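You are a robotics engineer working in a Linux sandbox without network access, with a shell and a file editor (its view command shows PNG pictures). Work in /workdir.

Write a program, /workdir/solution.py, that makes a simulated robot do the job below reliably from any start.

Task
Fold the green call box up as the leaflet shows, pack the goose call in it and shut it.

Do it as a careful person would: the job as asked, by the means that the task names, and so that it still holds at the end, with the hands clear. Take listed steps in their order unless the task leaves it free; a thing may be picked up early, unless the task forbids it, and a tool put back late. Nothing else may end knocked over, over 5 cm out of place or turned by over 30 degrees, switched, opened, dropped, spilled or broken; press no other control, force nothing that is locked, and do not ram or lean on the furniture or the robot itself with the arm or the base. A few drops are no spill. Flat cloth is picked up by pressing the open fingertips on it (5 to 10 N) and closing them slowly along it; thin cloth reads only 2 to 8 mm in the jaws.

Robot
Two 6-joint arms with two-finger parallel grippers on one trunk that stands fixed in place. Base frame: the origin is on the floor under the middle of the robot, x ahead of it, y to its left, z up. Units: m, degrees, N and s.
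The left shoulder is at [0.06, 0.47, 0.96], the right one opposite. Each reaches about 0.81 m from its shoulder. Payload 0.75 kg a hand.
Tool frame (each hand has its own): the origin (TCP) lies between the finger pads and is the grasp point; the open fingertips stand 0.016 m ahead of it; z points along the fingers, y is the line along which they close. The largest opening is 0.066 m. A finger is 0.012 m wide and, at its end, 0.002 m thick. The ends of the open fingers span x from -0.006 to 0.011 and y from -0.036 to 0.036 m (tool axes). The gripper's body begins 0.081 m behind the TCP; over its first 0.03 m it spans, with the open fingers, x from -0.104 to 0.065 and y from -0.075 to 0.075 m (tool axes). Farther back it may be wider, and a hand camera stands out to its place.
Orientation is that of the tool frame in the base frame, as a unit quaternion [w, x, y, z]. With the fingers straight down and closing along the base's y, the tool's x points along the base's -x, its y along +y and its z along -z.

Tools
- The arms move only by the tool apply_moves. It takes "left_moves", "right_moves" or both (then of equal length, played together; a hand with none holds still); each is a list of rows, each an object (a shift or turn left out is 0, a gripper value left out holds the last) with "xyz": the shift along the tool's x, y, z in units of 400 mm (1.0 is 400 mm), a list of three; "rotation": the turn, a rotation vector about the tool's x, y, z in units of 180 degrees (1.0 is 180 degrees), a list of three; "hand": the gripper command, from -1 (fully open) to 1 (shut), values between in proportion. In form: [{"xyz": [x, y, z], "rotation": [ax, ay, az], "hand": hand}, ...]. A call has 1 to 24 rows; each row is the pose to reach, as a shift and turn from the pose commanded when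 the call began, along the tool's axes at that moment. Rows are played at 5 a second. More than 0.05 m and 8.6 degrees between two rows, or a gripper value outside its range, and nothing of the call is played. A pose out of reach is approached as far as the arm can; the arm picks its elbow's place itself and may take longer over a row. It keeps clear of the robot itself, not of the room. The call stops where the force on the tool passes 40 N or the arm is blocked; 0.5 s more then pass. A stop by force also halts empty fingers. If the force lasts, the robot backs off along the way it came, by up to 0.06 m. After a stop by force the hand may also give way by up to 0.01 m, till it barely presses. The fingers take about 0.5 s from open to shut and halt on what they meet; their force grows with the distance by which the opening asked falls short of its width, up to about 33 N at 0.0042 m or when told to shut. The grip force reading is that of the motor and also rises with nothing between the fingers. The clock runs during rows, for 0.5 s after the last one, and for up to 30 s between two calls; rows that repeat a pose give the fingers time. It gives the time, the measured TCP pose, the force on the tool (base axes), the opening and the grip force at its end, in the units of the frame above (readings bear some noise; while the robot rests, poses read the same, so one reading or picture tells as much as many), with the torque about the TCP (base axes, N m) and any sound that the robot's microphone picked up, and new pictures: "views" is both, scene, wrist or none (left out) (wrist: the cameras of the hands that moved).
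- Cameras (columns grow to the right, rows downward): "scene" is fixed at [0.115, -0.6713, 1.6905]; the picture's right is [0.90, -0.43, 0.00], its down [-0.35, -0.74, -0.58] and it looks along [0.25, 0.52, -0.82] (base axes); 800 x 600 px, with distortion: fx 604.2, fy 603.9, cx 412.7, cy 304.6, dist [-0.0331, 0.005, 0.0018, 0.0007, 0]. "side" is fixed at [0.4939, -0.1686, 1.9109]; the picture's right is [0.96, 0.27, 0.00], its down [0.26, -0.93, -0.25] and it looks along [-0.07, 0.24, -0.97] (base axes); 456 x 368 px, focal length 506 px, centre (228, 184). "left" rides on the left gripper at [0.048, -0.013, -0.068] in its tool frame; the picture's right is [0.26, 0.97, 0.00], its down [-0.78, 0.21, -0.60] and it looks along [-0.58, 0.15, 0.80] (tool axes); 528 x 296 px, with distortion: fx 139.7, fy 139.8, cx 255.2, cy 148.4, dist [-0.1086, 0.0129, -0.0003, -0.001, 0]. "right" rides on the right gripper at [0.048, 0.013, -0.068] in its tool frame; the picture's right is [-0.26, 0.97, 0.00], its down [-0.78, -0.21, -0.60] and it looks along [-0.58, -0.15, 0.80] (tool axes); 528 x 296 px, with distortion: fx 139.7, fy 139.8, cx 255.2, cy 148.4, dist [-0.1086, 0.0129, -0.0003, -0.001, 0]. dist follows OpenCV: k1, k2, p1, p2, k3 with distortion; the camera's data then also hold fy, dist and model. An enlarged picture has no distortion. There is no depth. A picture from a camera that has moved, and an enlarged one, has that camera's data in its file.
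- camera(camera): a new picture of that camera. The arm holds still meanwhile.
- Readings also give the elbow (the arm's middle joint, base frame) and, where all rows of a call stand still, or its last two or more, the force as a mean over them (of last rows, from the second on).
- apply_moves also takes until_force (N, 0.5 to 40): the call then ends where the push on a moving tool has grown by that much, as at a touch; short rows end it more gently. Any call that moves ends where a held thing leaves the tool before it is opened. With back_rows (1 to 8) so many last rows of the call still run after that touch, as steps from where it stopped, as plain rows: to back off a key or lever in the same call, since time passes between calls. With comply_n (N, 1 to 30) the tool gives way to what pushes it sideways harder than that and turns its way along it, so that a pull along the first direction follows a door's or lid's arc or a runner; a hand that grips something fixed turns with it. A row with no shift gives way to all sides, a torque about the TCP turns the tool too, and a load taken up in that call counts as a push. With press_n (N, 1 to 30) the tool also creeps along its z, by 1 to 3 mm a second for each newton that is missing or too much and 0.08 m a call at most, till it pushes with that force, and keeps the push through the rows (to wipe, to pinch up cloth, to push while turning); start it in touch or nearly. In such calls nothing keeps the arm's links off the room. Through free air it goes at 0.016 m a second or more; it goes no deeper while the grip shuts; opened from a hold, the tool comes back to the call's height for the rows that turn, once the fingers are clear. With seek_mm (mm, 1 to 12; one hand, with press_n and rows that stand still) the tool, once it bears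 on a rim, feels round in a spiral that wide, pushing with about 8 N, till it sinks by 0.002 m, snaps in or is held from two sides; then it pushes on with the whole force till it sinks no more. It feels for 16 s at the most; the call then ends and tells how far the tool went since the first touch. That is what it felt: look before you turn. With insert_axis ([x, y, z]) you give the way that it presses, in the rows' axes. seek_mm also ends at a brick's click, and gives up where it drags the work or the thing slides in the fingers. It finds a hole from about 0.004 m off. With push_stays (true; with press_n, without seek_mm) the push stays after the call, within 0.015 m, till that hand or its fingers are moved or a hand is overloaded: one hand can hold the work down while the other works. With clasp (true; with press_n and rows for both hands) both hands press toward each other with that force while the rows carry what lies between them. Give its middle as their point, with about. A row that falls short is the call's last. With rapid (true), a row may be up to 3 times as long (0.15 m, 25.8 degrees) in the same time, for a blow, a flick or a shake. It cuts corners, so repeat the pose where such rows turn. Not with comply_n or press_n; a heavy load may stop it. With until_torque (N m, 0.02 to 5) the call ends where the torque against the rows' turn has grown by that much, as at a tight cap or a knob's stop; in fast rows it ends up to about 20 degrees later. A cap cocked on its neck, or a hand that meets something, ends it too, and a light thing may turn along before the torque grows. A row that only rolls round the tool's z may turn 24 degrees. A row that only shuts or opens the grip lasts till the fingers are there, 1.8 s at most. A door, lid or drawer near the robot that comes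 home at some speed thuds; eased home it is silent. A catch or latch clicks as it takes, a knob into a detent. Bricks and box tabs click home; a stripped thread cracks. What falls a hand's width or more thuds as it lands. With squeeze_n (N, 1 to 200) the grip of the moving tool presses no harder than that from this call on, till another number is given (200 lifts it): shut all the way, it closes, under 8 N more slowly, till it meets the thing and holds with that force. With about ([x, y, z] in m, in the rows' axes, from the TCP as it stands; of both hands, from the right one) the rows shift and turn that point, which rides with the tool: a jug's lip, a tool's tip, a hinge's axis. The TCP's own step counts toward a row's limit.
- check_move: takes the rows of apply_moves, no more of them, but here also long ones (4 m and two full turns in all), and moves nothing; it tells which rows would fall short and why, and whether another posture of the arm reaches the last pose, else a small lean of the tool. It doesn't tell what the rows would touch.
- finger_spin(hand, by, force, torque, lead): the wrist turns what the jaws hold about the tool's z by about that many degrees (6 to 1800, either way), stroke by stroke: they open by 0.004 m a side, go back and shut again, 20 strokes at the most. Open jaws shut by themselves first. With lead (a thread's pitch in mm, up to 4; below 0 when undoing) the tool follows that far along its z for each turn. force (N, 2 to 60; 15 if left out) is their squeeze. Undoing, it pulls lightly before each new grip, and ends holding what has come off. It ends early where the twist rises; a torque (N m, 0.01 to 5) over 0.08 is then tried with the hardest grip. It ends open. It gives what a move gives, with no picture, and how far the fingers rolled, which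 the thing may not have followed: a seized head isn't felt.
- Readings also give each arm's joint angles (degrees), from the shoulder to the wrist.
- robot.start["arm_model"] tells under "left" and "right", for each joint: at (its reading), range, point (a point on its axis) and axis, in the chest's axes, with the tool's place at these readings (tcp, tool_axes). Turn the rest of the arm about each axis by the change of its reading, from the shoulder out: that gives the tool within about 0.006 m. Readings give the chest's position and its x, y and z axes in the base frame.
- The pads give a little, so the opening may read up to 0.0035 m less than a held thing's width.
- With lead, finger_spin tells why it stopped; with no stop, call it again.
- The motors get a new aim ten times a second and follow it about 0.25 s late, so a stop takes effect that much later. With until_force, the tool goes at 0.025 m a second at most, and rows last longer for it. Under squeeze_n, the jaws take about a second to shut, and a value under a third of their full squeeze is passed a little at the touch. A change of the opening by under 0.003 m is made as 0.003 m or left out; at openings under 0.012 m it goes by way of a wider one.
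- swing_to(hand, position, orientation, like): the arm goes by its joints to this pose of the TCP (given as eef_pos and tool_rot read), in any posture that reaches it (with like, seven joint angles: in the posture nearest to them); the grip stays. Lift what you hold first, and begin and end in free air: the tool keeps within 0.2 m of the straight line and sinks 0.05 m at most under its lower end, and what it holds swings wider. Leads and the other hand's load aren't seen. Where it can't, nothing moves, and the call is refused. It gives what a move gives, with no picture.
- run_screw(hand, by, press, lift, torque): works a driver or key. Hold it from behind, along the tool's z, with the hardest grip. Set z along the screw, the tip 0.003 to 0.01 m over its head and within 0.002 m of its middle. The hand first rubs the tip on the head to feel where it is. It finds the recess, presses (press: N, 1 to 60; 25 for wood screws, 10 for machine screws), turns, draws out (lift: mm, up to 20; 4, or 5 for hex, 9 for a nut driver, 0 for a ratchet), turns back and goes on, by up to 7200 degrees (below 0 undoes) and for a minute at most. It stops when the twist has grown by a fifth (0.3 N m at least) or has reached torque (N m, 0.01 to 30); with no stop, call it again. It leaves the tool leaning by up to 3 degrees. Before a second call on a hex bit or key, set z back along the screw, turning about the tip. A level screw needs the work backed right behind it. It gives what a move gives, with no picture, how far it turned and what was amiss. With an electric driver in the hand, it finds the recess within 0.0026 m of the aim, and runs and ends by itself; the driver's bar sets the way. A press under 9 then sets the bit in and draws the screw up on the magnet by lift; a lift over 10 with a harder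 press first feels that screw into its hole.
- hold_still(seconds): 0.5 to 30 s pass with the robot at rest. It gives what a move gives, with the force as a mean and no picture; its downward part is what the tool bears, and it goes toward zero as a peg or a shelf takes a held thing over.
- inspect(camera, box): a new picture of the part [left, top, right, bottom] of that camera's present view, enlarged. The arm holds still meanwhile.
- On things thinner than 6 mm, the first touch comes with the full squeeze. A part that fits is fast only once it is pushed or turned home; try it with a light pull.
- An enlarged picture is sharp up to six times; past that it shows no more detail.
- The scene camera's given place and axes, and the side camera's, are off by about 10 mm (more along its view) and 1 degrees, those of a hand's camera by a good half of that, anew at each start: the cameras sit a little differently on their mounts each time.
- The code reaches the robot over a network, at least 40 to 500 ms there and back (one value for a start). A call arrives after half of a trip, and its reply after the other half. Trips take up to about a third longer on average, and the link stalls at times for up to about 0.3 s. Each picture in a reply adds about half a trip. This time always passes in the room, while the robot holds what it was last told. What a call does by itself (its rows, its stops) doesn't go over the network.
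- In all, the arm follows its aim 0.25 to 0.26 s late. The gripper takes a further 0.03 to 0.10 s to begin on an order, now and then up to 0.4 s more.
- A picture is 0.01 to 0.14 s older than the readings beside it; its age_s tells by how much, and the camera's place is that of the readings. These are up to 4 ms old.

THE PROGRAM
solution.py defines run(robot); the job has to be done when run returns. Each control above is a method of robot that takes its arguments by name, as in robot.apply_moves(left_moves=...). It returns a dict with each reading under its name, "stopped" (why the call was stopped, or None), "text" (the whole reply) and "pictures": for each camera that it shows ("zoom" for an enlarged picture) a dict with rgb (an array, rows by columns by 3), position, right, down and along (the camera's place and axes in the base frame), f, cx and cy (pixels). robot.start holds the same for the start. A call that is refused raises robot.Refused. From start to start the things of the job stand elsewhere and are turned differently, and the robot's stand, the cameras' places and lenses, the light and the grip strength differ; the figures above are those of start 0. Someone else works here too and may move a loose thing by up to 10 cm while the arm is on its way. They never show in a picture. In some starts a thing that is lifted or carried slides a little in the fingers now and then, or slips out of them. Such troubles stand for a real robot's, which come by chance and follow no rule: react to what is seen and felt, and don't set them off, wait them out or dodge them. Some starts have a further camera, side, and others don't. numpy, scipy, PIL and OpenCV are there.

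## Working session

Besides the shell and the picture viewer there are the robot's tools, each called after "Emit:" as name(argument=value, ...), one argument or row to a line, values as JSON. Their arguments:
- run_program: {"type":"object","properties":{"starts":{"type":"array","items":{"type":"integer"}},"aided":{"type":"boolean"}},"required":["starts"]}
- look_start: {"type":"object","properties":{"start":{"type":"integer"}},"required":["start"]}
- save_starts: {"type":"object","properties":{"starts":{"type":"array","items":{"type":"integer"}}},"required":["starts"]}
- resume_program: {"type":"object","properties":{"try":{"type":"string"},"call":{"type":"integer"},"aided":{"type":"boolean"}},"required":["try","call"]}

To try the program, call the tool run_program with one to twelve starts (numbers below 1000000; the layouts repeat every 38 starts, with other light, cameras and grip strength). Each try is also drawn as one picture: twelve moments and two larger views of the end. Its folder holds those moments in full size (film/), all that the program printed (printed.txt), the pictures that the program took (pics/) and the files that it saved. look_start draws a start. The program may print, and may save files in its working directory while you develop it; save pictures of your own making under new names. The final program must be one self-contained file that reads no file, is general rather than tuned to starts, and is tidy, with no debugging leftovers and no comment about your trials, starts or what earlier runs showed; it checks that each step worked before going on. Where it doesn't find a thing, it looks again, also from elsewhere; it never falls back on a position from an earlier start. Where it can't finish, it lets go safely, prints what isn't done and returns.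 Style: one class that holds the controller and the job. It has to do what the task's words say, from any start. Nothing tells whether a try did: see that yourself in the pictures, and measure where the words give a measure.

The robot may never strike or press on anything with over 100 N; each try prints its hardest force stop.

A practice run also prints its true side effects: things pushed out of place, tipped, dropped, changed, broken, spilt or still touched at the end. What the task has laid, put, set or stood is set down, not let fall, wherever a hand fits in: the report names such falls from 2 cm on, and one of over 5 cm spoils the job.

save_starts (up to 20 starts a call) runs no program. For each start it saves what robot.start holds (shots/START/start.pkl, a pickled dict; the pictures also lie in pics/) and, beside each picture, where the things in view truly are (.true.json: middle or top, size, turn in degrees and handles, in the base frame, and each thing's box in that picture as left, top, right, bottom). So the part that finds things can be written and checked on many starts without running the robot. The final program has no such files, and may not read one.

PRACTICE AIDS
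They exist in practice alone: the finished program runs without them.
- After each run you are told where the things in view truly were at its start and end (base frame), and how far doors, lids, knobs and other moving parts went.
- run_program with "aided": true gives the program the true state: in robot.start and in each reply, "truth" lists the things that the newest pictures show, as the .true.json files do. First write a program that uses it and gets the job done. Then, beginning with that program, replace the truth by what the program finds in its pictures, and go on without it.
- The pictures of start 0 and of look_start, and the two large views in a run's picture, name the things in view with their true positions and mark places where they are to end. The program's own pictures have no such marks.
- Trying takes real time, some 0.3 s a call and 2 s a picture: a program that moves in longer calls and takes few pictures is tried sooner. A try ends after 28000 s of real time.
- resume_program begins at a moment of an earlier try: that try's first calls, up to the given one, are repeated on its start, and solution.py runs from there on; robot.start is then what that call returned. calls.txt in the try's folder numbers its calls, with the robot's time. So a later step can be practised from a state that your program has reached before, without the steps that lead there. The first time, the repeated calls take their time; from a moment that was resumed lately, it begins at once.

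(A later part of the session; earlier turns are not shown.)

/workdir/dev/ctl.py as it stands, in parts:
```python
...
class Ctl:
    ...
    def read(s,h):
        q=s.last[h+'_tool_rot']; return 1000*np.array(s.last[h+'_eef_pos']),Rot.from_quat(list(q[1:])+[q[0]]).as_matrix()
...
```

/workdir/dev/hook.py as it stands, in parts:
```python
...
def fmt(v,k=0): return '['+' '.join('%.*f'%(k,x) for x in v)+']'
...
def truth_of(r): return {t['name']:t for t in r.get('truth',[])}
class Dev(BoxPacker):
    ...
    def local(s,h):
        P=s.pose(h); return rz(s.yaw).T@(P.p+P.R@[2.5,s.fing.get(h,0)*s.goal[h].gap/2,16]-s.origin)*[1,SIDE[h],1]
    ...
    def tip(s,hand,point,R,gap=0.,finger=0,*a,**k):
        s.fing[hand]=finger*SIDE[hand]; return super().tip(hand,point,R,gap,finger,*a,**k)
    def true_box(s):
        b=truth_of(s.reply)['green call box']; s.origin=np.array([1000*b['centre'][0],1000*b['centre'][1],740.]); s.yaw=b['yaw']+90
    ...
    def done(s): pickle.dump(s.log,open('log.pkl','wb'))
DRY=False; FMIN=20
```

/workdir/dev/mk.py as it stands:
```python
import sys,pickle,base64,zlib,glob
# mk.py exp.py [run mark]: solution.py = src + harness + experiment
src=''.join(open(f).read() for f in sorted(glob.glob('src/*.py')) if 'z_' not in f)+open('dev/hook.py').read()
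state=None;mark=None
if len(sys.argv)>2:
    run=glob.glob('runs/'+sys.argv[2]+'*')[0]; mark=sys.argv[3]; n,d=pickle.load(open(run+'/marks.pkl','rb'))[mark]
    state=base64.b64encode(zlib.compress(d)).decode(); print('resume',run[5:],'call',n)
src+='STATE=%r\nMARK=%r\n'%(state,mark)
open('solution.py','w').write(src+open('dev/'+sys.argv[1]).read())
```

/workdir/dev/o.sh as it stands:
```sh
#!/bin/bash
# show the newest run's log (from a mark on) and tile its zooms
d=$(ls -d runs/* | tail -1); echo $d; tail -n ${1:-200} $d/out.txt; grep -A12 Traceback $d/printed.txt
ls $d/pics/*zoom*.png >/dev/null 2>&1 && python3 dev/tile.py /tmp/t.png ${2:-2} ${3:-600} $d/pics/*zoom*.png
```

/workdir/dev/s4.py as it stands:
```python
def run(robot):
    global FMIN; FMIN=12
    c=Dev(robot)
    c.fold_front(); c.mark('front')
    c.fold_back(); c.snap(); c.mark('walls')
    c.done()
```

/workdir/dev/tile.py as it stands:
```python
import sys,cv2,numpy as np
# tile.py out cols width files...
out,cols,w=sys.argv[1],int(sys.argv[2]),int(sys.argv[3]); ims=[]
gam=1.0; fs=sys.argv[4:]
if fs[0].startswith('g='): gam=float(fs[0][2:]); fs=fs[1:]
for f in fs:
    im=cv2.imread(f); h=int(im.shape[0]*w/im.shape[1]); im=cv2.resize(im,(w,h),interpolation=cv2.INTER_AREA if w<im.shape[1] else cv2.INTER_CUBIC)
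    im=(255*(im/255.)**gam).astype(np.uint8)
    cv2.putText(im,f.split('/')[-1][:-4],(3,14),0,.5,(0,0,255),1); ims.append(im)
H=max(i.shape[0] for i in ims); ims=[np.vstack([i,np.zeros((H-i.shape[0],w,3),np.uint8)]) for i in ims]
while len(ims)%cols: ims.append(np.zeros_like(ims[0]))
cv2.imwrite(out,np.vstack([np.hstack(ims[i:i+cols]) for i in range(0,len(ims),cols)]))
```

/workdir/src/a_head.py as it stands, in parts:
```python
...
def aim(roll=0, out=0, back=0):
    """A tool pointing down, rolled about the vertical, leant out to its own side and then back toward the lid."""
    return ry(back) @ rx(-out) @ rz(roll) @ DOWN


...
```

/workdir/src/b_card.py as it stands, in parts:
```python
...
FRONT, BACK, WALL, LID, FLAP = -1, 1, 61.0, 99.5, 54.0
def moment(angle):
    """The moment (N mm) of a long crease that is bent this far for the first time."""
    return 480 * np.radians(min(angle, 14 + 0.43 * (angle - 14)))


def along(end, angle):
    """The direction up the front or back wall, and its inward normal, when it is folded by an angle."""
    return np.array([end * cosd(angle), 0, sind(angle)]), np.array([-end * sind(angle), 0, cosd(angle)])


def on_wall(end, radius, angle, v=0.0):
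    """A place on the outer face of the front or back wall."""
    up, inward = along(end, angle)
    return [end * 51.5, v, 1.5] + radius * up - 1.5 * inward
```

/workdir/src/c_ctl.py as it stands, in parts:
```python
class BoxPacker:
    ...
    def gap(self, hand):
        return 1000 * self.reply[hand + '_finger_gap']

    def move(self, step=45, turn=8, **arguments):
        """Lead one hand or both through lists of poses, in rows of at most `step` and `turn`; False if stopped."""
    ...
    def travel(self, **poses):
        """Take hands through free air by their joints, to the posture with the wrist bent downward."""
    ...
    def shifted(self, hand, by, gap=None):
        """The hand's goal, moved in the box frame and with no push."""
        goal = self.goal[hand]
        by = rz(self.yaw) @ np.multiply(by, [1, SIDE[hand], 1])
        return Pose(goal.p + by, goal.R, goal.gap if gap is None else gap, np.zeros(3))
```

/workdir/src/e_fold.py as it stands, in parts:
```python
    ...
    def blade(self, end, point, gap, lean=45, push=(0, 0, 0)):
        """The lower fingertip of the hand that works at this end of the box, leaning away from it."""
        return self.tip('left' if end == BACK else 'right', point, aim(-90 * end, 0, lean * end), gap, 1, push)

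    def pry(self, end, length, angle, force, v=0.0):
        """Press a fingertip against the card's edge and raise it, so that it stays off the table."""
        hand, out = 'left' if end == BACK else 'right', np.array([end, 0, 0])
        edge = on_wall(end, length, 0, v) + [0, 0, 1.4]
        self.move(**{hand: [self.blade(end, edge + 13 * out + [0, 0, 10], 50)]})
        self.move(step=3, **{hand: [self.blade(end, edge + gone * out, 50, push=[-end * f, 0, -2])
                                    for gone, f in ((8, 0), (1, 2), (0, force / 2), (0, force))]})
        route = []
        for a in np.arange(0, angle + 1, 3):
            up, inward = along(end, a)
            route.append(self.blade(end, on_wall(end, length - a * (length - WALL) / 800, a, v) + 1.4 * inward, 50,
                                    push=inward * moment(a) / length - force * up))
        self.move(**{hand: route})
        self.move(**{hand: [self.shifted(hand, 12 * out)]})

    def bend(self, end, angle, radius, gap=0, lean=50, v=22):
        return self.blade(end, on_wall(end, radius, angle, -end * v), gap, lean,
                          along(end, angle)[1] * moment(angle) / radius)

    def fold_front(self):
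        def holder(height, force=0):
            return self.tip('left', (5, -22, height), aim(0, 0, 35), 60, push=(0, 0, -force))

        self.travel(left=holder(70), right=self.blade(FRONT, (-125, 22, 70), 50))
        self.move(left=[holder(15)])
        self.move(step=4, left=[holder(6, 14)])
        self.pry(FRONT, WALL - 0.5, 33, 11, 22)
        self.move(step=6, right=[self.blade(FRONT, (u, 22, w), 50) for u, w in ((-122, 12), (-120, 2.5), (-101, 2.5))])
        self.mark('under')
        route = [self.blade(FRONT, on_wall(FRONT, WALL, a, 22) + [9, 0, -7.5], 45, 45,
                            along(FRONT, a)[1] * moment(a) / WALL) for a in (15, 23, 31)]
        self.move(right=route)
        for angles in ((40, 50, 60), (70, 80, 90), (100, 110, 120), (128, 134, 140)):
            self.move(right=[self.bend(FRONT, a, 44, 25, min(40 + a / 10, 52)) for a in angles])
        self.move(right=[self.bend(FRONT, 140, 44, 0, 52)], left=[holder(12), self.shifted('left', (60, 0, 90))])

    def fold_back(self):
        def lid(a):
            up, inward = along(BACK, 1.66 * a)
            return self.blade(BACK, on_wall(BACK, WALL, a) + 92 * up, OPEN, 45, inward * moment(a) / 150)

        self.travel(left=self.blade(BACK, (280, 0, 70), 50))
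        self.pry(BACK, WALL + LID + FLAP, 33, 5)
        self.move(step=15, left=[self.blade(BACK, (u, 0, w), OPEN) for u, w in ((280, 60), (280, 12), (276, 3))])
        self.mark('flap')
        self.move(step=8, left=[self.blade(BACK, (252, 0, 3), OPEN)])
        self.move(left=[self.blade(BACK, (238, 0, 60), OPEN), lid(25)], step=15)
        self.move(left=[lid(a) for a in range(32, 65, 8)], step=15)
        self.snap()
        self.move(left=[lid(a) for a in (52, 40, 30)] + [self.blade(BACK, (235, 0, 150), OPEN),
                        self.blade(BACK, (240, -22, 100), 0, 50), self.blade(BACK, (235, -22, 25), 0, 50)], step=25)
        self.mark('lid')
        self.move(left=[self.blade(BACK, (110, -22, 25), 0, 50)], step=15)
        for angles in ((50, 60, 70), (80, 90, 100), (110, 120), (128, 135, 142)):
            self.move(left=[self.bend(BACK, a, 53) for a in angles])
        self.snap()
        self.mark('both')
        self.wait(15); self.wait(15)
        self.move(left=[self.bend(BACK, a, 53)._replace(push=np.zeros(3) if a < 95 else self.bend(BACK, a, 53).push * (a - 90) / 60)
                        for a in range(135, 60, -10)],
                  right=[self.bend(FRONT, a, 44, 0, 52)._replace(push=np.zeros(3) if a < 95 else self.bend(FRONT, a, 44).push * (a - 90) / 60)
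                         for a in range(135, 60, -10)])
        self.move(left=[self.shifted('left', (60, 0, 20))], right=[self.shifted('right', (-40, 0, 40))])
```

View /workdir/start0/pics/000_scene.png

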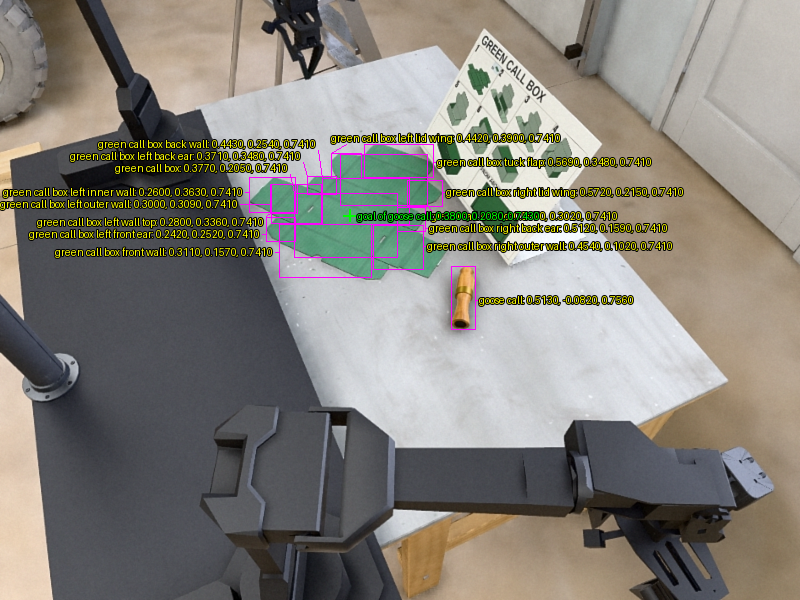

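```bash
cd /workdir && ls out pics | head -60; ls runs/003_start10/pics runs/004_start26/pics | head -60; for r in 017 018 019; do echo == $r; cat runs/${r}_start8/out.txt | cut -c1-220 | tail -50; done
```

```text
out:
a.png
l1.png
l2.png
l3.png
mont0.png
mont1.png
mont2.png
mont3.png
t.png

pics:
runs/003_start10/pics:
000_left.json
000_left.png
000_right.json
000_right.png
000_scene.json
000_scene.png
000_side.json
000_side.png
001_zoom.json
001_zoom.png
002_zoom.json
002_zoom.png
003_zoom.json
003_zoom.png
004_zoom.json
004_zoom.png
005_zoom.json
005_zoom.png
006_zoom.json
006_zoom.png
007_zoom.json
007_zoom.png
008_zoom.json
008_zoom.png
009_zoom.json
009_zoom.png
010_zoom.json
010_zoom.png
011_zoom.json
011_zoom.png

runs/004_start26/pics:
000_left.json
000_left.png
000_right.json
000_right.png
000_scene.json
000_scene.png
000_side.json
000_side.png
002_left.json
002_left.png
003_zoom.json
003_zoom.png
004_zoom.json
004_zoom.png
005_left.json
005_left.png
007_zoom.json
007_zoom.png
008_zoom.json
008_zoom.png
009_left.json
009_left.png
010_zoom.json
010_zoom.png
011_zoom.json
011_zoom.png
012_left.json
== 017
#17 L[-9 -21 69] e[1 1 -1] F[3 13 3] R[-124 22 69] e[1 -0 -1] F[14 2 -5] | box=(348,64,742,62)
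#18 L[-9 -22 10] e[1 0 -2] F[3 11 4] R[-125 21 10] e[0 -1 0] F[2 -1 3] |
#19 L[-8 -22 5] e[2 0 2] F[2 5 28] | box=(348,64,741,62)
trial 15 10
#20 R[-112 22 -0] e[1 -0 -0] F[-11 -1 4] |
#21 R[-111 21 1] e[1 -0 1] F[-5 2 -8] |
#22 R[-109 21 14] e[2 -1 1] F[-4 1 -12] | F=12
#23 | F=13 box=(349,64,741,62)
#24 R[-120 22 12] e[1 0 -1] F[14 1 -7] | F=0
#25 R[-128 22 9] e[-3 0 -1] F[2 0 4] |
trial 15 16
#26 R[-113 21 -0] e[0 -0 -0] F[-11 -1 4] | box=(349,64,741,63)
#27 R[-110 21 1] e[1 -1 1] F[-11 -1 -11] | F=1
#28 R[-93 21 29] e[17 -2 17] F[3 1 -8] | F=0
#29 |
#30 R[-120 22 13] e[1 -0 0] F[14 2 -9] |
#31 R[-125 22 25] e[3 0 15] F[11 2 -8] | right hand out of reach, approached as far as the arm can: row 4 (row 4: the arm can't take that pose from this posture; short by 0.005 m and 5.0 degrees)
trial 40 16
#32 R[-105 23 15] e[7 1 15] F[-8 -2 5] |
#33 R[-87 20 35] e[23 -2 35] F[0 2 -8] |
#34 R[-90 19 45] e[19 -3 32] F[8 0 -9] |
#35 |
#36 R[-113 23 29] e[7 1 16] F[8 2 -7] |
#37 R[-116 25 29] e[1 3 21] F[1 2 -7] | right hand out of reach, approached as far as the arm can: row 2 (row 2: the arm can't take that pose from this posture; short by 0.006 m and 9.0 degrees)
trial 15 16
#38 R[-113 23 31] e[-8 1 33] F[2 0 -4] | right hand out of reach, approached as far as the arm can: row 1 (row 1: the arm can't take that pose from this posture; short by 0.005 m and 1.0 degrees)
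#39 R[-111 23 33] e[-7 1 35] F[1 0 -2] | right hand out of reach, approached as far as the arm can: row 1 (row 1: the arm can't take that pose from this posture; short by 0.006 m and 1.0 degrees)
#40 R[-110 23 33] e[-15 1 3] F[-1 0 -1] | right hand out of reach, approached as far as the arm can: row 1 (row 1: the arm can't take that pose from this posture; short by 0.013 m and 6.0 degrees)
#41 |
#42 R[-111 24 49] e[9 0 15] F[11 0 -8] |
== 018
#1 | box=(348,35,741,0)
#2 |
#3 L[178 64 72] e[3 -1 2] g0.0 F[-2 2 4] R[-81 116 70] e[-1 0 -0] g0.0 F[1 -1 5] |
#4 L[174 66 11] e[-1 1 -1] g0.0 F[2 -3 4] R[-81 116 11] e[-1 1 -1] g0.0 F[1 -0 5] |
#5 L[-92 182 4] e[1 -1 1] g0.0 F[8 -3 1] R[112 57 3] e[4 3 -0] g0.0 F[-9 13 14] | box=(334,61,742,83)
#6 L[-94 184 78] e[-1 0 -2] g0.0 F[-2 0 -8] R[111 56 83] e[2 1 3] g0.0 F[4 -1 -8] | box=(333,61,742,83)
#7 L[238 44 70] e[-0 -1 0] g0.0 F[-1 -8 -1] R[-81 114 71] e[-1 -1 1] g0.0 F[15 10 -5] |
#8 L[237 46 12] e[-1 0 0] g0.0 F[1 -4 4] R[-82 113 9] e[-2 -2 -3] g0.0 F[-1 -1 3] |
#9 L[215 90 3] e[2 -2 0] g0.0 F[3 1 2] R[-66 133 3] e[-1 2 -0] g0.0 F[8 5 16] | box=(338,54,742,94)
#10 L[213 93 80] e[0 0 -0] g0.0 F[1 1 -8] R[-65 133 83] e[1 3 3] g0.0 F[3 2 -7] | box=(337,53,742,93)
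== turned call 10 t=23
#11 L[-10 -20 70] e[0 2 -0] F[8 7 5] R[-125 23 70] e[1 1 -0] F[8 10 -7] |
#12 L[-11 -20 10] e[-1 2 -2] F[7 6 6] R[-125 23 12] e[0 1 1] F[-6 -7 5] |
#13 L[-10 -21 6] e[-0 1 2] F[8 4 32] | box=(337,53,741,93)
trial 45 10
#14 R[-112 23 1] e[1 1 -0] F[-9 0 -6] |
#15 R[-110 23 15] e[1 1 1] F[-0 12 -13] | F=11
#16 R[-121 20 13] e[-1 -2 -1] F[7 9 -10] | F=0
#17 R[-126 23 9] e[-1 1 -1] F[-6 -6 5] |
trial 45 15
#18 R[-111 24 1] e[1 2 -0] F[-9 8 -10] |
#19 R[-110 23 14] e[1 1 0] F[-6 8 -13] | F=12 box=(338,53,741,93)
#20 R[-121 21 13] e[-0 -1 -1] F[7 8 -10] | F=0
#21 R[-126 18 8] e[-1 -4 -3] F[-5 -3 4] |
trial 20 10
#22 R[-112 21 0] e[0 -1 -1] F[-11 -2 -6] |
#23 R[-101 18 18] e[9 -4 5] F[2 3 -8] |
#24 R[-123 25 12] e[-2 3 -1] F[10 11 -7] |
#25 R[-126 22 10] e[-1 0 -0] F[2 2 4] |
trial 20 15
#26 R[-111 20 0] e[1 -2 -0] F[-20 -5 -5] | F=1
#27 R[-110 20 11] e[1 -2 -2] F[-13 0 -12] | F=11
#28 R[-122 25 14] e[-1 3 0] F[11 9 -6] | F=0
#29 R[-124 27 13] e[1 4 3] F[-1 -1 5] |
trial 45 12
#30 R[-112 23 1] e[0 1 -0] F[-12 0 -6] |
#31 R[-103 23 32] e[1 1 1] F[-13 -1 -6] | F=30
#32 R[-114 21 31] e[-0 -1 -0] F[7 9 -9] | F=9
== 019
#11 L[5 -21 69] e[-0 1 -1] R[-124 23 69] e[1 1 -1] F[7 11 -7] | box=(337,53,742,93)
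#12 L[5 -21 14] e[-0 1 -1] |
#13 L[7 -20 5] e[2 2 -1] F[6 3 26] | box=(337,53,741,93)
#14 R[-125 22 12] e[0 0 0] | box=(338,53,741,93)
#15 R[-112 23 3] e[0 0 1] F[-17 -3 -3] |
#16 R[-100 22 37] e[2 -0 3] F[-9 5 -8] | F=36
#17 R[-114 20 35] e[0 -2 0] F[8 10 -10] | F=12
#18 R[-101 23 2] e[-0 0 -0] |
== under call 18 t=39
#19 R[-93 22 27] e[3 -0 3] F[0 2 -14] | F=36
#20 R[-65 18 54] e[12 -4 11] | F=77
#21 R[-24 -7 61] e[28 -28 10] | F=45
#22 R[-6 -17 35] e[23 -38 -9] |
#23 R[-5 -14 10] e[11 -35 -24] F[-16 -11 14] | F=42
#24 L[67 -24 97] e[2 -2 1] R[-4 -15 8] e[11 -36 -26] g0.0 | F=32 box=(338,55,742,93)
== front call 24 t=48
#25 L[280 -0 70] e[-0 -0 0] |
#26 L[280 3 11] e[1 3 -0] | box=(338,56,742,93)
#27 L[266 1 1] e[-0 1 -0] F[8 5 9] | F=33 box=(342,53,742,94)
#28 L[226 0 116] e[-1 0 1] | B=11 Lid=26 T=8 box=(343,52,742,94,1)
#29 L[239 0 114] e[0 0 -0] F[-4 -10 -7] | B=-1 F=36 Lid=5 T=0 box=(341,56,742,93)
#30 L[276 2 2] e[0 2 -1] |
== flap call 30 t=62
#31 L[237 -1 1] e[25 -1 -2] | B=0 F=35 Lid=9 box=(342,56,742,93) stopped in row 7 (left hand): the force on the tool passed its limit at 40 N (the readings are from after the stop); the commanded pose is now the measured
#32 L[179 -4 91] e[3 -3 4] | B=15 F=38 Lo=1 Lid=21 Ro=1 T=2 box=(343,55,746,92,5)
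#33 L[26 -1 144] e[-1 -0 5] | B=88 F=39 Lid=15 T=-5 box=(343,54,746,92,5)
#35 L[236 -24 29] e[1 -2 4] g0.0 | B=39 F=35 Lid=9 T=-1 box=(343,55,741,92)
== lid call 35 t=75
#36 L[112 -26 29] e[2 -4 4] g0.0 | B=50 F=36 Lo=0 Lid=10 Ro=0 box=(344,54,744,91,3)
#37 L[59 -19 64] e[-12 3 13] g0.0 | B=79 F=37 Lo=1 Lid=9 box=(343,54,746,92,5)
#38 L[28 -10 63] e[-15 11 9] g0.0 F[10 6 6] | B=109 box=(343,54,746,91,5)
#39 L[18 -11 49] e[-9 10 1] g0.0 F[12 6 9] | B=126 F=32 Lo=0 Lid=-5 box=(345,53,741,91)
#40 L[4 -14 39] e[-6 8 4] g0.0 F[18 9 24] | B=140 Lbe=-4 Lid=-30 Rbe=-4 box=(348,50,741,91)
== both call 41 t=83
#42 | B=145 F=30 Lbe=-20 Lid=-37 Rbe=-20
#43 L[75 -25 55] e[0 -3 6] g0.0 R[-73 25 51] e[1 3 5] g0.0 F[8 9 -8] | B=83 F=34 Lbe=-8 Lid=-18 Rbe=-8 box=(349,42,742,91)
#44 L[135 -25 73] e[-1 -3 4] g0.0 R[-114 26 90] e[-0 4 5] g0.0 F[6 9 -7] |
== walls call 45 t=103
```

```bash
cd /workdir && cat dev/vis0.py dev/cal2.py; cat shots/8/pics/000_scene.true.json | head -c 2500
```

```text
import numpy as np, cv2, json, pickle, glob
from scipy.spatial.transform import Rotation as Rot
from scipy.ndimage import map_coordinates
from scipy.optimize import least_squares
HALF=[(-112,10.5),(-112,95),(-110,95),(-108.5,117),(-95.5,141.8),(-57,141.8),None,(52.7,143),(52.7,159.3),(48.6,159.3),(48.3,166),(45.6,224.3),(10,224.3),None,(-10,224.3),(-45.6,224.3),(-48.3,166),(-48.6,159.3),(-52.7,159.3),(-52.7,143),None,
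 (57,141.8),(95.5,141.8),(108.5,117),(110,95),None,(116,93),(120.5,104),(128,115),(141,127),(156.5,138.3),(187,138.3),(204.5,87),(212,87),(212,82),(244,82),(253,80),(260,75),(264.5,68),(266,60),(266,0)]
def outline(step=4.):
    P=[];N=[]
    for a,b in zip(HALF,HALF[1:]):
        if a is None or b is None: continue
        a,b=np.array(a,float),np.array(b,float); L=np.linalg.norm(b-a)
        if L<7: continue
        n=max(1,int((L-5)/step)); 
        for t in (np.linspace(2.5,L-2.5,n+1) if L>12 else [L/2]):
            p=a+(b-a)*t/L; d=(b-a)/L
            for s in(1,-1): P.append([p[0],s*p[1],3.]); N.append([d[0],s*d[1],0])
    return np.array(P)/1000,np.array(N)
def inside_mask():
    pts=[(-112,0)]+[p for p in HALF[:6]]+[(-52.7,143),(-52.7,159.3),(-48.6,159.3),(-45.6,224.3),(45.6,224.3),(48.6,159.3),(52.7,159.3),(52.7,143)]+[p for p in HALF[21:] if p]
    return np.array(pts+[(u,-v) for u,v in pts[::-1]],np.float32)
POLY=inside_mask()
OP,OT=outline()
ON=np.c_[OT[:,1],-OT[:,0],0*OT[:,0]]
for i in range(len(OP)):
    q=(OP[i]+.0015*ON[i])*1000
    if cv2.pointPolygonTest(POLY,(float(q[0]),float(q[1])),False)>0: ON[i]*=-1
def camR(c): return np.column_stack([c['right'],c['down'],c['along']])
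def pix(c,X):
    x=X[...,0]/X[...,2]; y=X[...,1]/X[...,2]
    if c.get('dist') is not None:
        k1,k2,p1,p2,k3=c['dist']; r=x*x+y*y; f=1+k1*r+k2*r*r+k3*r**3
        x,y=x*f+2*p1*x*y+p2*(r+2*x*x),y*f+p1*(r+2*y*y)+2*p2*x*y
    return np.stack([c['f']*x+c['cx'],c.get('fy',c['f'])*y+c['cy']],-1)
def green(rgb):
    a=rgb.astype(np.float32); return a[...,1]-.7*a[...,0]-.3*a[...,2]
def edges(c,G,V,Rc,pc,P,N,reach,off=-.5):
    X=(P-pc)@Rc; ok=(X[:,2]>.03)&(np.hypot(X[:,0],X[:,1])<2.3*X[:,2])
    idx=np.where(ok)[0]; X=X[ok]; uv=pix(c,X)
    T=np.cross(N[ok],[0,0,1]); t=pix(c,X+1e-3*T@Rc)-uv; t/=np.linalg.norm(t,axis=1)[:,None]; n=np.c_[t[:,1],-t[:,0]]
    n*=np.sign(((pix(c,X+1e-3*N[ok]@Rc)-uv)*n).sum(1))[:,None]
    s=np.arange(-reach-4,reach+4.01,.5)
    S=uv[:,None]+s[None,:,None]*n[:,None]+off
    g=map_coordinates(G,[S[...,1],S[...,0]],order=1,cval=np.nan); v=map_coordinates(V,[S[...,1],S[...,0]],order=1,cval=np.nan)
    out=[]
    for k in range(len(idx)):
        d=g[k,:-6]-g[k,6:]; d=np.nan_to_num(d[5:-5],nan=-1); j=np.argmax(d)+8
        if d.max()<12 or j<8 or j>len(s)-9: continue
        hi,lo=g[k,j-8:j-4].mean(),g[k,j+5:j+9].mean()
        if not(hi-lo>18) or not v[k,j+5:j+9].mean()>.9*v[k,j-8:j-4].mean(): continue
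        e=s[j-5]-.25+.5*np.clip((g[k,j-5:j+6]-lo)/(hi-lo),-.2,1.2).sum()
        out.append((idx[k],*(uv[k]+e*n[k]),*n[k]))
    return np.array(out).reshape(-1,5)
def fitcam(c,rgb,o,B,reaches=(16,10,5,3,2)):
    G=cv2.GaussianBlur(green(rgb),(0,0),.6); V=rgb.astype(np.float32).mean(2)
    P=o+OP@B.T; N=ON@B.T; R0=camR(c); p0=np.array(c['position']); x=np.zeros(6)
    get=lambda x:(Rot.from_rotvec(x[:3]).as_matrix()@R0,p0+x[3:])
    for reach in reaches:
        E=edges(c,G,V,*get(x),P,N,reach)
        if len(E)<20: return None
        i=E[:,0].astype(int)
        def res(x):
            R,p=get(x); return np.r_[((pix(c,(P[i]-p)@R)-E[:,1:3])*E[:,3:]).sum(1),x[:3]/.05*reach/4,x[3:]/.01*reach/4]
        r=least_squares(res,x,loss='cauchy',f_scale=max(.5,reach/4),x_scale=[1,1,1,.2,.2,.2]); x=r.x
    return get(x),E,r.fun[:-6],np.sqrt(np.diag(np.linalg.inv(r.jac.T@r.jac)))*.4
import sys; sys.path.insert(0,'dev')
from vis0 import *; from kin import *
D=pickle.load(open(sys.argv[1]+'/cal.pkl','rb'))
def axes(h,q):
    q=np.radians(q); s=SG[h]; A=[];P=[]
    A.append([0,0,s]);P.append(SH[h]); R=Rz(s*q[0]); A.append(R[:,1]);P.append(SH[h]); R=R@Ry(q[1]); e=SH[h]+R@[.05955,0,.3]
    A.append(R[:,1]);P.append(e); R=R@Ry(q[2]-np.pi/2); w=e+R@[.3,0,0]; A.append(s*R[:,0]);P.append(w); R=R@Rx(s*q[3]); A.append(R[:,1]);P.append(w); R=R@Ry(q[4]); A.append(s*R[:,0]);P.append(w)
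    return np.array(A,float),np.array(P)
def grav(h,q):
    p,R,e,w=fk(h,q,True); A,P=axes(h,q)
    M=[(1,.8,SH[h]+.7*(e-SH[h])),(2,.32,e+.35*(w-e)),(3,.41,e+.88*(w-e)),(4,.12,w+.05*R[:,2]),(5,.85,p+R@[-.018,0,-.095])]
    return np.array([sum(A[j]@np.cross(x-P[j],[0,0,-9.81*m]) for k,m,x in M if k>=j) for j in range(6)])
for h in('left','right'):
    S=[d for d in D if d['h']==h]
    for d in S:
        d['q']=min(ik(h,d['pt'],d['Rt']),key=lambda q:np.abs(q-d['q']).sum()); d['g']=grav(h,d['q'])
        d['e']=d['q']-min(ik(h,*d['cmd']),key=lambda q:np.abs(q-d['q']).sum())
    def model(x,d,mode):
        q=d['q']+x[:6]
        if mode>0: q=q+x[12:18]*d['g']
        if mode>1: q=q+x[18:24]*np.tanh(d['g']/.02)
        if mode>2: q=q+x[24:30]*d['e']
        p,R=fk(h,q); pc=d['Rt'].T@(np.array(d['c']['position'])-d['pt']); Rc=d['Rt'].T@camR(d['c'])
        return p+R@(pc+x[6:9]/1000),R@Rot.from_rotvec(np.radians(x[9:12])).as_matrix()@Rc
    def res(x,mode):
        o=[]
        for d in S:
            p,R=model(x,d,mode); dR=d['Rc']@R.T; tip=d['pt']+d['Rt']@[0,0,.016]
            o+=[(d['pc']+dR@(tip-p)-tip)*1000,np.degrees(Rot.from_matrix(dR).as_rotvec())*3]
        return np.r_[np.concatenate(o),x[:9]/10,x[9:]/3]
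    for mode in range(4):
        r=least_squares(res,np.zeros(30),args=(mode,)); e=r.fun[:-30].reshape(-1,6)
        print(h,mode,'rms',np.round(np.sqrt((e**2).mean(0))/[1,1,1,3,3,3],2)); print('   ',*[np.round(r.x[i:i+6],2) for i in range(0,12+6*mode,6)])
{"time_s": 0.0, "things": [{"name": "green call box", "centre": [0.348, 0.035, 0.741], "size": [0.196, 0.103, 0.003], "yaw": -90.0, "tilt": 0, "foot_top_z": [0.74, 0.743], "box": [398, 332, 506, 457]}, {"name": "goose call", "centre": [0.434, -0.28, 0.756], "size": [0.132, 0.032, 0.032], "yaw": -23.0, "tilt": 0, "foot_top_z": [0.74, 0.772], "box": [422, 221, 490, 252]}, {"name": "green call box inside", "top": [0.352, 0.035, 0.743], "size": [0.152, 0.076], "yaw": -90.0}, {"name": "green call box left outer wall", "centre": [0.348, 0.164, 0.741], "moves": "turns", "axis": [1.0, 0.0, 0.0], "pivot": [0.348, 0.133, 0.741], "now": -0.0, "shut_open": [90.0, 0.0], "box": [381, 435, 472, 497]}, {"name": "green call box left front ear", "centre": [0.267, 0.153, 0.741], "handles": [[0.271, 0.169, 0.741]], "moves": "turns", "axis": [1.0, 0.0, 0.0], "pivot": [0.265, 0.13, 0.741], "now": -0.0, "shut_open": [90.0, 0.0], "box": [467, 454, 517, 495]}, {"name": "green call box left wall top", "centre": [0.348, 0.198, 0.741], "moves": "turns", "axis": [1.0, 0.0, 0.0], "pivot": [0.348, 0.194, 0.741], "now": -0.0, "shut_open": [90.0, 0.0], "box": [383, 474, 458, 500]}, {"name": "green call box left back ear", "centre": [0.428, 0.152, 0.741], "handles": [[0.424, 0.169, 0.741]], "moves": "turns", "axis": [1.0, 0.0, 0.0], "pivot": [0.43, 0.13, 0.741], "now": 0.0, "shut_open": [90.0, 0.0], "box": [353, 421, 397, 462]}, {"name": "green call box front wall", "centre": [0.266, 0.035, 0.741], "moves": "turns", "axis": [0.0, 1.0, 0.0], "pivot": [0.296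, 0.035, 0.741], "now": 0.0, "shut_open": [90.0, 0.0], "box": [473, 349, 545, 468]}, {"name": "green call box left inner wall", "centre": [0.348, 0.231, 0.741], "handles": [[0.348, 0.253, 0.741]], "moves": "turns", "axis": [1.0, 0.0, 0.0], "pivot": [0.348, 0.201, 0.741], "now": -0.0, "shut_open": [90.0, 0.0], "box": [369, 479, 457, 544]}, {"name": "green call box right inner wall", "centre": [0.347, -0.161, 0.741], "handles": [[0.347, -0.183, 0.741]], "moves": "turns", "axis": [-1.0, 0.0, 0.0], "pivot": [0.347, -0.131, 0.741], "now": -0.0, "shut_open": [90.0, 0.0], "box": [454, 282, 519, 316]}, {"name": "green call box right wall top", "centre": [0.347, -0.128, 0.741], "moves": "turns", "axis": [-1.0, 0.0, 0.0], "pivot": [0.347, -0.124, 0.741], "now": -0.0, "shut_open": [90.0, 0.0], "box": [453, 303, 513, 319]}, {"name": "green call box back wall", "centre": [0.43, 0.035, 0.741], "moves": "turns", "axis": [0.0, -1.0, 0.0], "pivot": [0.399
```

```bash
cd /workdir && python3 dev/tile.py /tmp/t.png 4 400 runs/003_start10/pics/0*zoom.png runs/004_start26/pics/0*zoom.png; ls runs/004_start26/pics/ | grep zoom.png; cat runs/022_start8/printed.txt | head -30
```

```text
003_zoom.png
004_zoom.png
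007_zoom.png
008_zoom.png
010_zoom.png
011_zoom.png
014_zoom.png
015_zoom.png
017_zoom.png
018_zoom.png
021_zoom.png
```

View /tmp/t.png

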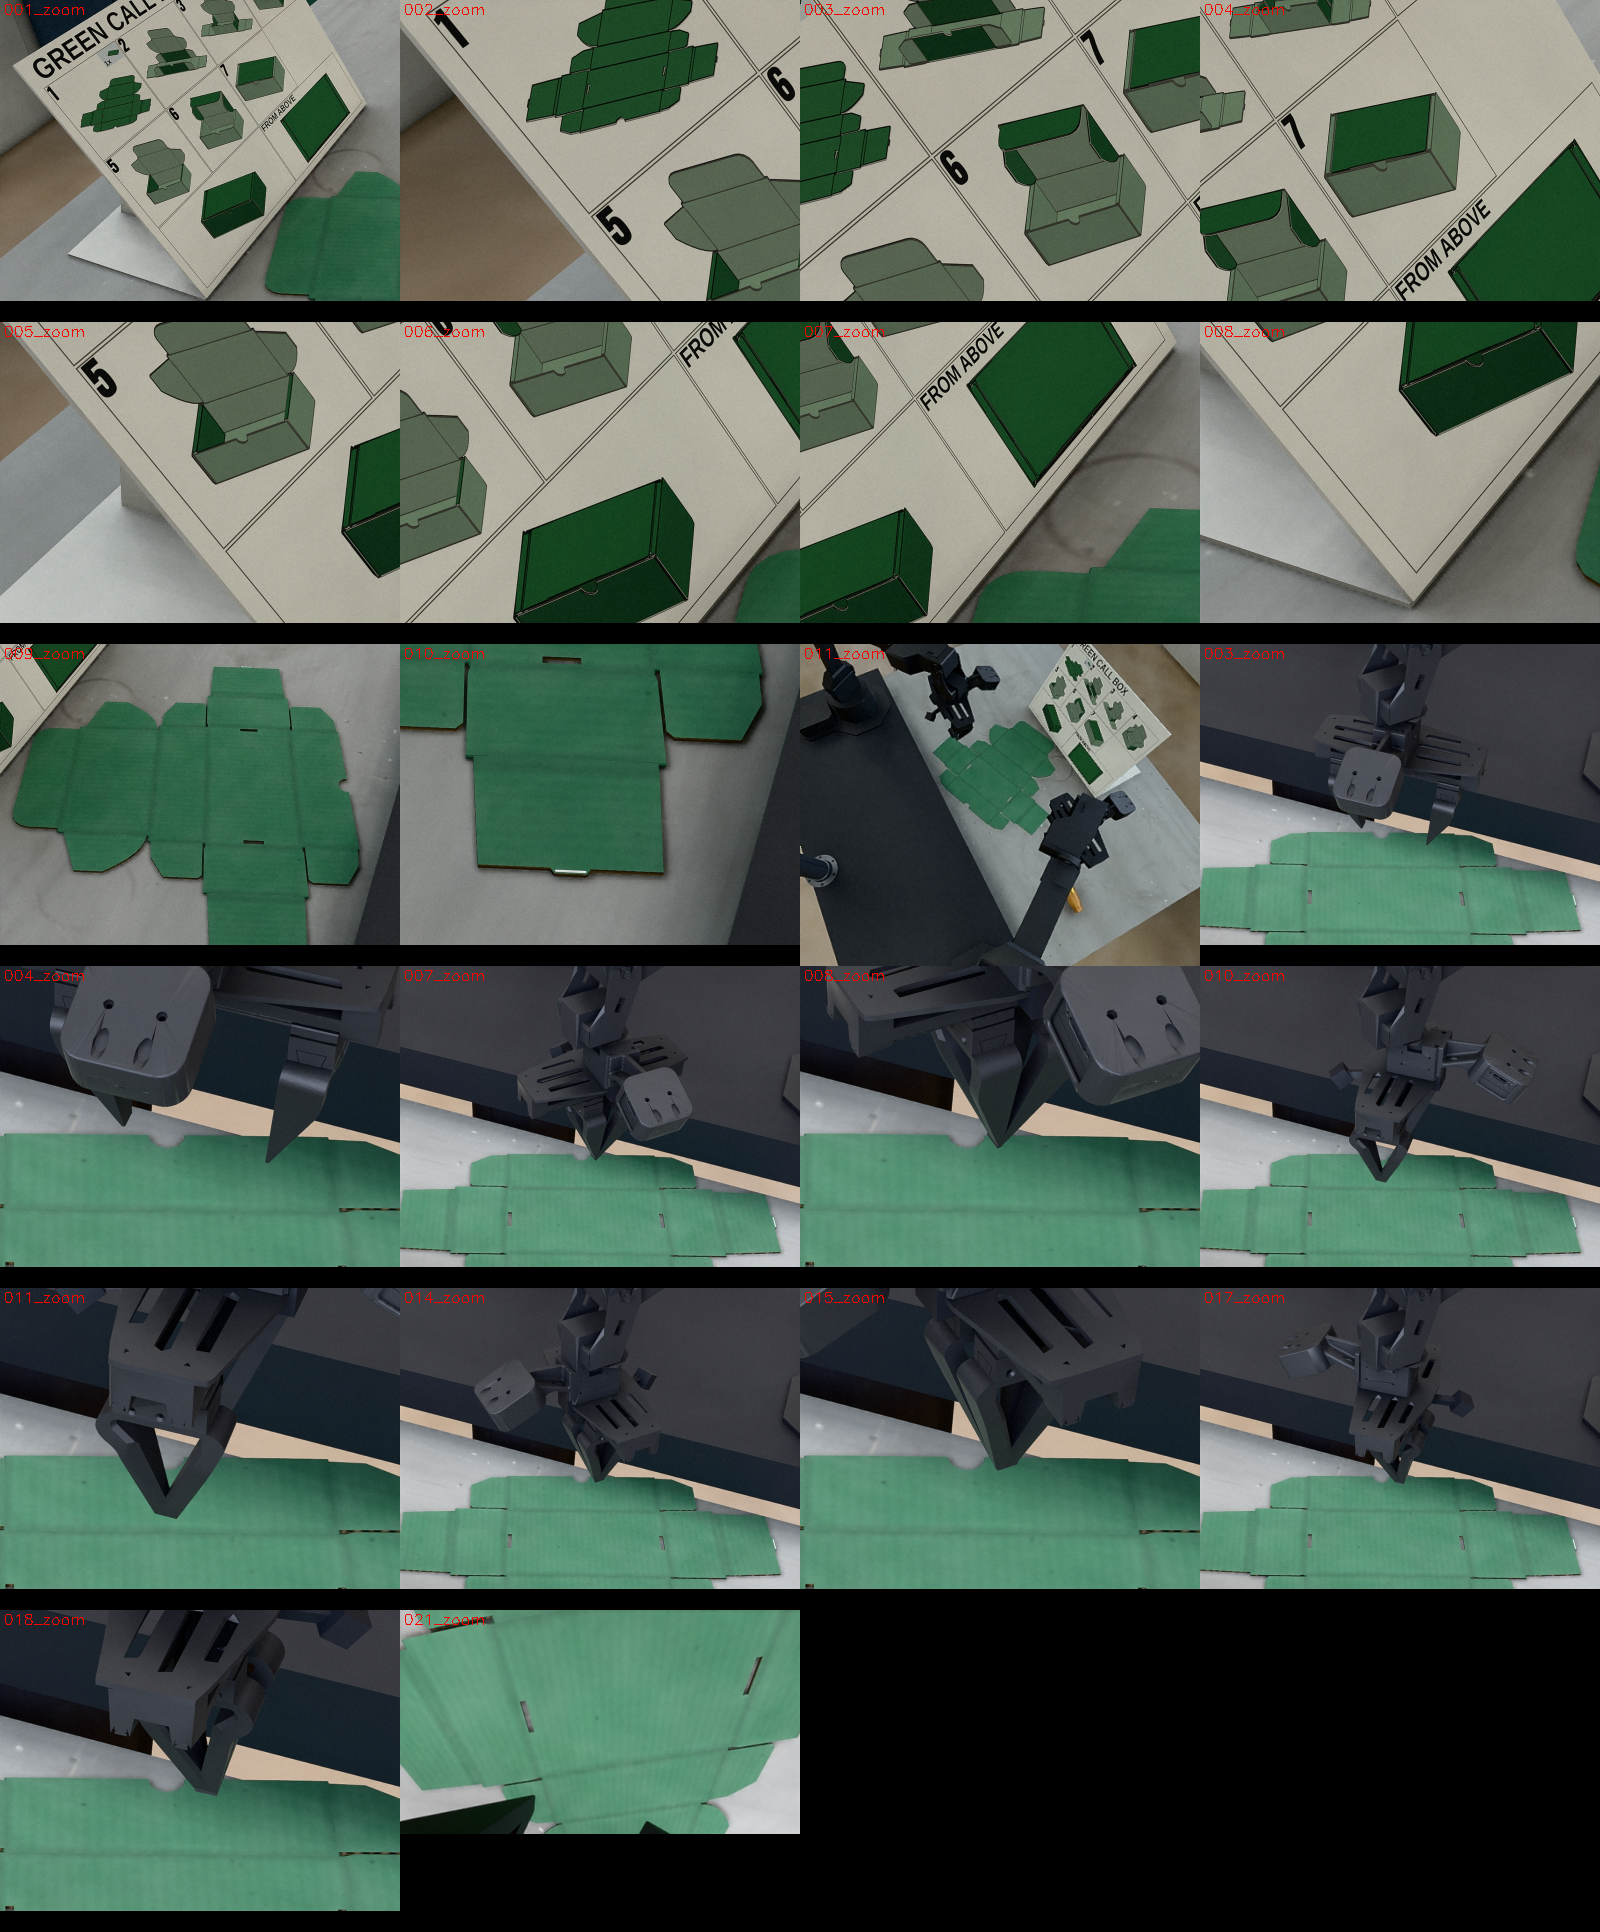

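```bash
cd /workdir && python3 - <<'E'
import re
s=open('src/e_fold.py').read()
a=s.index("    def pry(self"); b=s.index("    def bend(self")
s=s[:a]+'''    def pry(self, end, length, angle, force, v=0.0):
        """Press a fingertip against the card's edge and raise it, so that it stays off the table."""
        hand, out = 'left' if end == BACK else 'right', np.array([end, 0, 0])
        edge = on_wall(end, length, 0, v) + [0, 0, 1.5]
        self.move(**{hand: [self.blade(end, edge + 13 * out + [0, 0, 10], 50, 49)]})
        route = [self.blade(end, edge + gone * out, 50, 49, [-end * f, 0, -down])
                 for gone, f, down in ((8, 0, 1), (0, 2, 2), (0, 3, 6), (0, 3 + force / 2, 6), (0, 3 + force, 6),
                                       (0, 1.5 + force, 3))]
        for a in np.arange(0, angle + 1, 3):
            up, inward = along(end, a)
            route.append(self.blade(end, on_wall(end, length - a * (length - WALL) / 800, a, v) + 1.5 * inward, 50, 49,
                                    inward * moment(a) / length - force * up))
        self.move(step=5, **{hand: route})
        self.move(**{hand: [self.shifted(hand, 12 * out)]})

'''+s[b:]
s=s.replace("self.pry(FRONT, WALL - 0.5, 33, 11, 22)","self.pry(FRONT, WALL - 0.5, 33, 14, 22)").replace("self.pry(BACK, WALL + LID + FLAP, 33, 5)","self.pry(BACK, WALL + LID + FLAP, 33, 3)")
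open('src/e_fold.py','w').write(s)
E
python3 dev/mk.py s4.py 018 turned && python3 dev/dry.py 8
```

```text
resume 018_start8 call 10
== under call 17 t=15
  #20 {'hands': 16}
  #21 {'hands': 19}
  #22 {'hands': 15}
== front call 23 t=23
== flap call 29 t=41
== lid call 33 t=52
== both call 38 t=59
== walls call 42 t=93
time 93 calls 32
```

Emit:
resume_program(
  try="018_start8",
  call=10,
  aided=true,
)

```text
start 8: the program ran to its end; ended at 122 s after 35 calls; force stops 0; side effects: none; picture: runs/023_start8/film.png
truly, at the start (base frame, m): green call box middle [0.348, 0.035, 0.741], turned -90.0 degrees; goose call middle [0.434, -0.28, 0.756], turned -23.0 degrees; green call box inside top [0.352, 0.035, 0.743], turned -90.0 degrees; green call box left outer wall middle [0.348, 0.164, 0.741], turned to -0.0 degrees (shut 90.0, open 0.0); green call box left front ear middle [0.267, 0.153, 0.741], turned to -0.0 degrees (shut 90.0, open 0.0); green call box left wall top middle [0.348, 0.198, 0.741], turned to -0.0 degrees (shut 90.0, open 0.0); green call box left back ear middle [0.428, 0.152, 0.741], turned to 0.0 degrees (shut 90.0, open 0.0); green call box front wall middle [0.266, 0.035, 0.741], turned to 0.0 degrees (shut 90.0, open 0.0); green call box left inner wall middle [0.348, 0.231, 0.741], turned to -0.0 degrees (shut 90.0, open 0.0); green call box right inner wall middle [0.347, -0.161, 0.741], turned to -0.0 degrees (shut 90.0, open 0.0); green call box right wall top middle [0.347, -0.128, 0.741], turned to -0.0 degrees (shut 90.0, open 0.0); green call box back wall middle [0.43, 0.035, 0.741], turned to -0.0 degrees (shut 90.0, open 0.0); green call box right outer wall middle [0.347, -0.094, 0.741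], turned to -0.0 degrees (shut 90.0, open 0.0); green call box right front ear middle [0.267, -0.082, 0.741], turned to -0.0 degrees (shut 90.0, open 0.0); green call box left lid wing middle [0.51, 0.144, 0.741], turned to 0.0 degrees (shut 90.0, open 0.0); green call box right back ear middle [0.428, -0.083, 0.741], turned to 0.0 degrees (shut 90.0, open 0.0)
truly, at the end (base frame, m): green call box middle [0.34, 0.039, 0.742], turned 4.0 degrees; goose call middle [0.434, -0.28, 0.756], turned -23.0 degrees; green call box inside top [0.34, 0.043, 0.743], turned 4.0 degrees; green call box lid middle [0.329, 0.201, 0.742], turned to 0.0 degrees (shut 90.0, open 0.0); green call box front wall middle [0.345, -0.042, 0.744], turned to 4.9 degrees (shut 90.0, open 0.0); green call box tuck flap middle [0.324, 0.278, 0.741], turned to 0.0 degrees (shut 90.0, open 0.0); green call box back wall middle [0.335, 0.121, 0.742], turned to -0.0 degrees (shut 90.0, open 0.0); green call box right lid wing middle [0.438, 0.208, 0.742], turned to 0.2 degrees (shut 90.0, open 0.0); green call box right front ear middle [0.463, -0.034, 0.744], turned to 0.0 degrees (shut 90.0, open 0.0); green call box right back ear middle [0.452, 0.127, 0.742], turned to 0.3 degrees (shut 90.0, open 0.0); green call box left lid wing middle [0.22, 0.194, 0.742], turned to 0.1 degrees (shut 90.0, open 0.0); green call box left front ear middle [0.228, -0.049, 0.744], turned to 0.2 degrees (shut 90.0, open 0.0); green call box right outer wall middle [0.469, 0.047, 0.742], turned to 0.0 degrees (shut 90.0, open 0.0); green call box left back ear middle [0.217, 0.112, 0.742], turned to 0.6 degrees (shut 90.0, open 0.0); green call box right wall top middle [0.502, 0.05, 0.742], turned to -0.0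 degrees (shut 90.0, open 0.0); green call box left outer wall middle [0.211, 0.03, 0.742], turned to 0.3 degrees (shut 90.0, open 0.0)
truly, parts that move: green call box left outer wall turns from 90 (shut) to 0 (open) degrees: -0 at the start, -0 to 0.8 on the way, 0.3 at the end; green call box left front ear turns from 90 (shut) to 0 (open) degrees: -0 at the start, -0 to 0.2 on the way, 0.2 at the end; green call box left wall top turns from 90 (shut) to 0 (open) degrees: -0 at the start, -0 to -0 on the way, 0 at the end; green call box left back ear turns from 90 (shut) to 0 (open) degrees: 0 at the start, 0 to 0.6 on the way, 0.6 at the end; green call box front wall turns from 90 (shut) to 0 (open) degrees: 0 at the start, 0 to 17.2 on the way, 4.9 at the end; green call box left inner wall turns from 90 (shut) to 0 (open) degrees: -0 at the start, -0 to -0 on the way, -0 at the end; green call box right inner wall turns from 90 (shut) to 0 (open) degrees: -0 at the start, -0 to -0 on the way, -0 at the end; green call box right wall top turns from 90 (shut) to 0 (open) degrees: -0 at the start, -0 to -0 on the way, -0 at the end
```

```bash
cd /workdir && dev/o.sh 100 3 500 | cut -c1-200
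```

```text
runs/023_start8
#11 L[5 -21 69] e[-0 1 -1] R[-124 23 69] e[1 1 -1] F[7 11 -7] | box=(337,53,742,93)
#12 L[5 -21 14] e[-0 1 -1] |
#13 L[7 -20 5] e[2 2 -1] F[6 3 26] | box=(337,53,741,93)
#14 R[-126 22 11] e[-1 -0 -1] | box=(338,53,741,93)
#15 R[-82 1 34] e[20 -21 -1] |
#16 R[-113 24 33] e[1 2 -2] F[7 9 -10] |
#17 R[-112 34 1] e[-11 12 -2] F[-14 -8 10] |
== under call 17 t=39
#18 R[-108 34 21] e[-13 12 -3] F[-8 1 -10] | F=17
#19 R[-62 15 50] e[12 -7 11] | F=5 Lbe=1 Lo=1 box=(339,54,741,94)
#20 R[-37 7 51] e[15 -15 6] |
#21 R[-18 2 35] e[13 -20 -6] |
#22 R[-13 0 14] e[7 -21 -17] |
#23 L[67 -22 95] e[2 0 -1] R[-13 -0 14] e[6 -22 -17] g0.0 | box=(339,54,742,94)
== front call 23 t=47
#24 L[280 -2 70] e[-0 -2 0] |
#25 L[278 1 12] e[-1 1 0] |
#26 L[254 2 52] e[-3 2 -0] | Lo=0 box=(339,50,742,94)
#27 L[224 3 115] e[-3 3 0] |
#28 L[238 -1 116] e[-1 -1 1] |
#29 L[276 2 2] e[-0 2 -1] |
== flap call 29 t=66
#30 L[252 2 2] e[0 2 -1] | box=(340,39,742,94)
#31 L[175 -1 87] e[-1 -1 0] |
#32 L[51 2 145] e[-3 3 1] |
#34 L[236 -22 25] e[1 -0 -0] g0.0 |
== lid call 34 t=78
#35 L[111 -22 25] e[1 0 0] g0.0 |
#36 L[63 -18 57] e[-8 4 6] g0.0 |
#37 L[33 -11 56] e[-11 10 2] g0.0 |
#38 L[18 -9 46] e[-8 13 -3] g0.0 |
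#39 L[7 -9 25] e[-4 13 -10] g0.0 |
== both call 40 t=86
#41 |
#42 |
#43 L[76 -24 48] e[0 -2 -1] g0.0 R[-71 21 41] e[1 -1 -0] g0.0 F[8 9 -10] |
#44 L[134 -24 67] e[-1 -2 -1] g0.0 R[-112 22 80] e[-1 0 -1] g0.0 F[6 8 -9] |
== walls call 45 t=121
```

```bash
cd /workdir && cat > dev/s6.py <<'E'
def run(robot):
    global FMIN, say; FMIN=0
    c=Dev(robot); loud=say; say=lambda *a:None
    F=lambda:0 if DRY else truth_of(c.reply)['green call box front wall']['now']
    h='left'
    def P(u,w,a,gap=66,f=0,finger=1): return c.tip(h,(u,0,w),aim(-90,0,a),gap,finger,(0,0,-f))
    c.travel(left=P(-60,60,-5))
    for S,N,t,top in [(S,N,t,12) for t in (1.5,.5,2.5) for S,N in ((7,10),(7,16),(12,16),(12,10))]+[(8,14,1.5,45)]:
        if not DRY: c.true_box()
        c.move(left=[P(-120,12,-7,finger=-1)])
        c.move(step=4,left=[P(-120,0,-7,f=2,finger=-1),P(-111,0,-7,f=2,finger=-1),P(-46,3,-t,f=N/2),P(-46,3,-t,f=N),P(-46,3,-t,f=N)])
        o='S%d N%d t%.1f: %s'%(S,N,t,fmt(c.local(h),1))
        c.move(left=[P(-46,3,-t,65,N)._replace(gap=0)]*3,squeeze_n=S)
        o+=' g%.1f F%.1f gf%.1f'%(c.gap(h),F(),c.reply[h+'_gripper_force'])
        for part in np.arange(0,top+1,3)[1:].reshape(-1,4 if top==12 else 5):
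            c.move(left=[P(-46,3,a-t,65,N)._replace(gap=0) for a in part])
            o+=' -> g%.1f F%.1f %s'%(c.gap(h),F(),fmt(c.reply[h+'_wrist_force']))
        c.move(left=[P(-46,3,top-t,66,2)]*2+[P(-46,25,top-t)])
        loud(o,'rest',F())
    c.done()
E
python3 dev/mk.py s6.py 018 turned && python3 dev/dry.py 8 | tail -5
```

```text
resume 018_start8 call 10
  #73 {'hands': 1}
  #74 {'hands': 1}
  #75 {'hands': 9}
  #77 {'hands': 19}
time 109 calls 68
```

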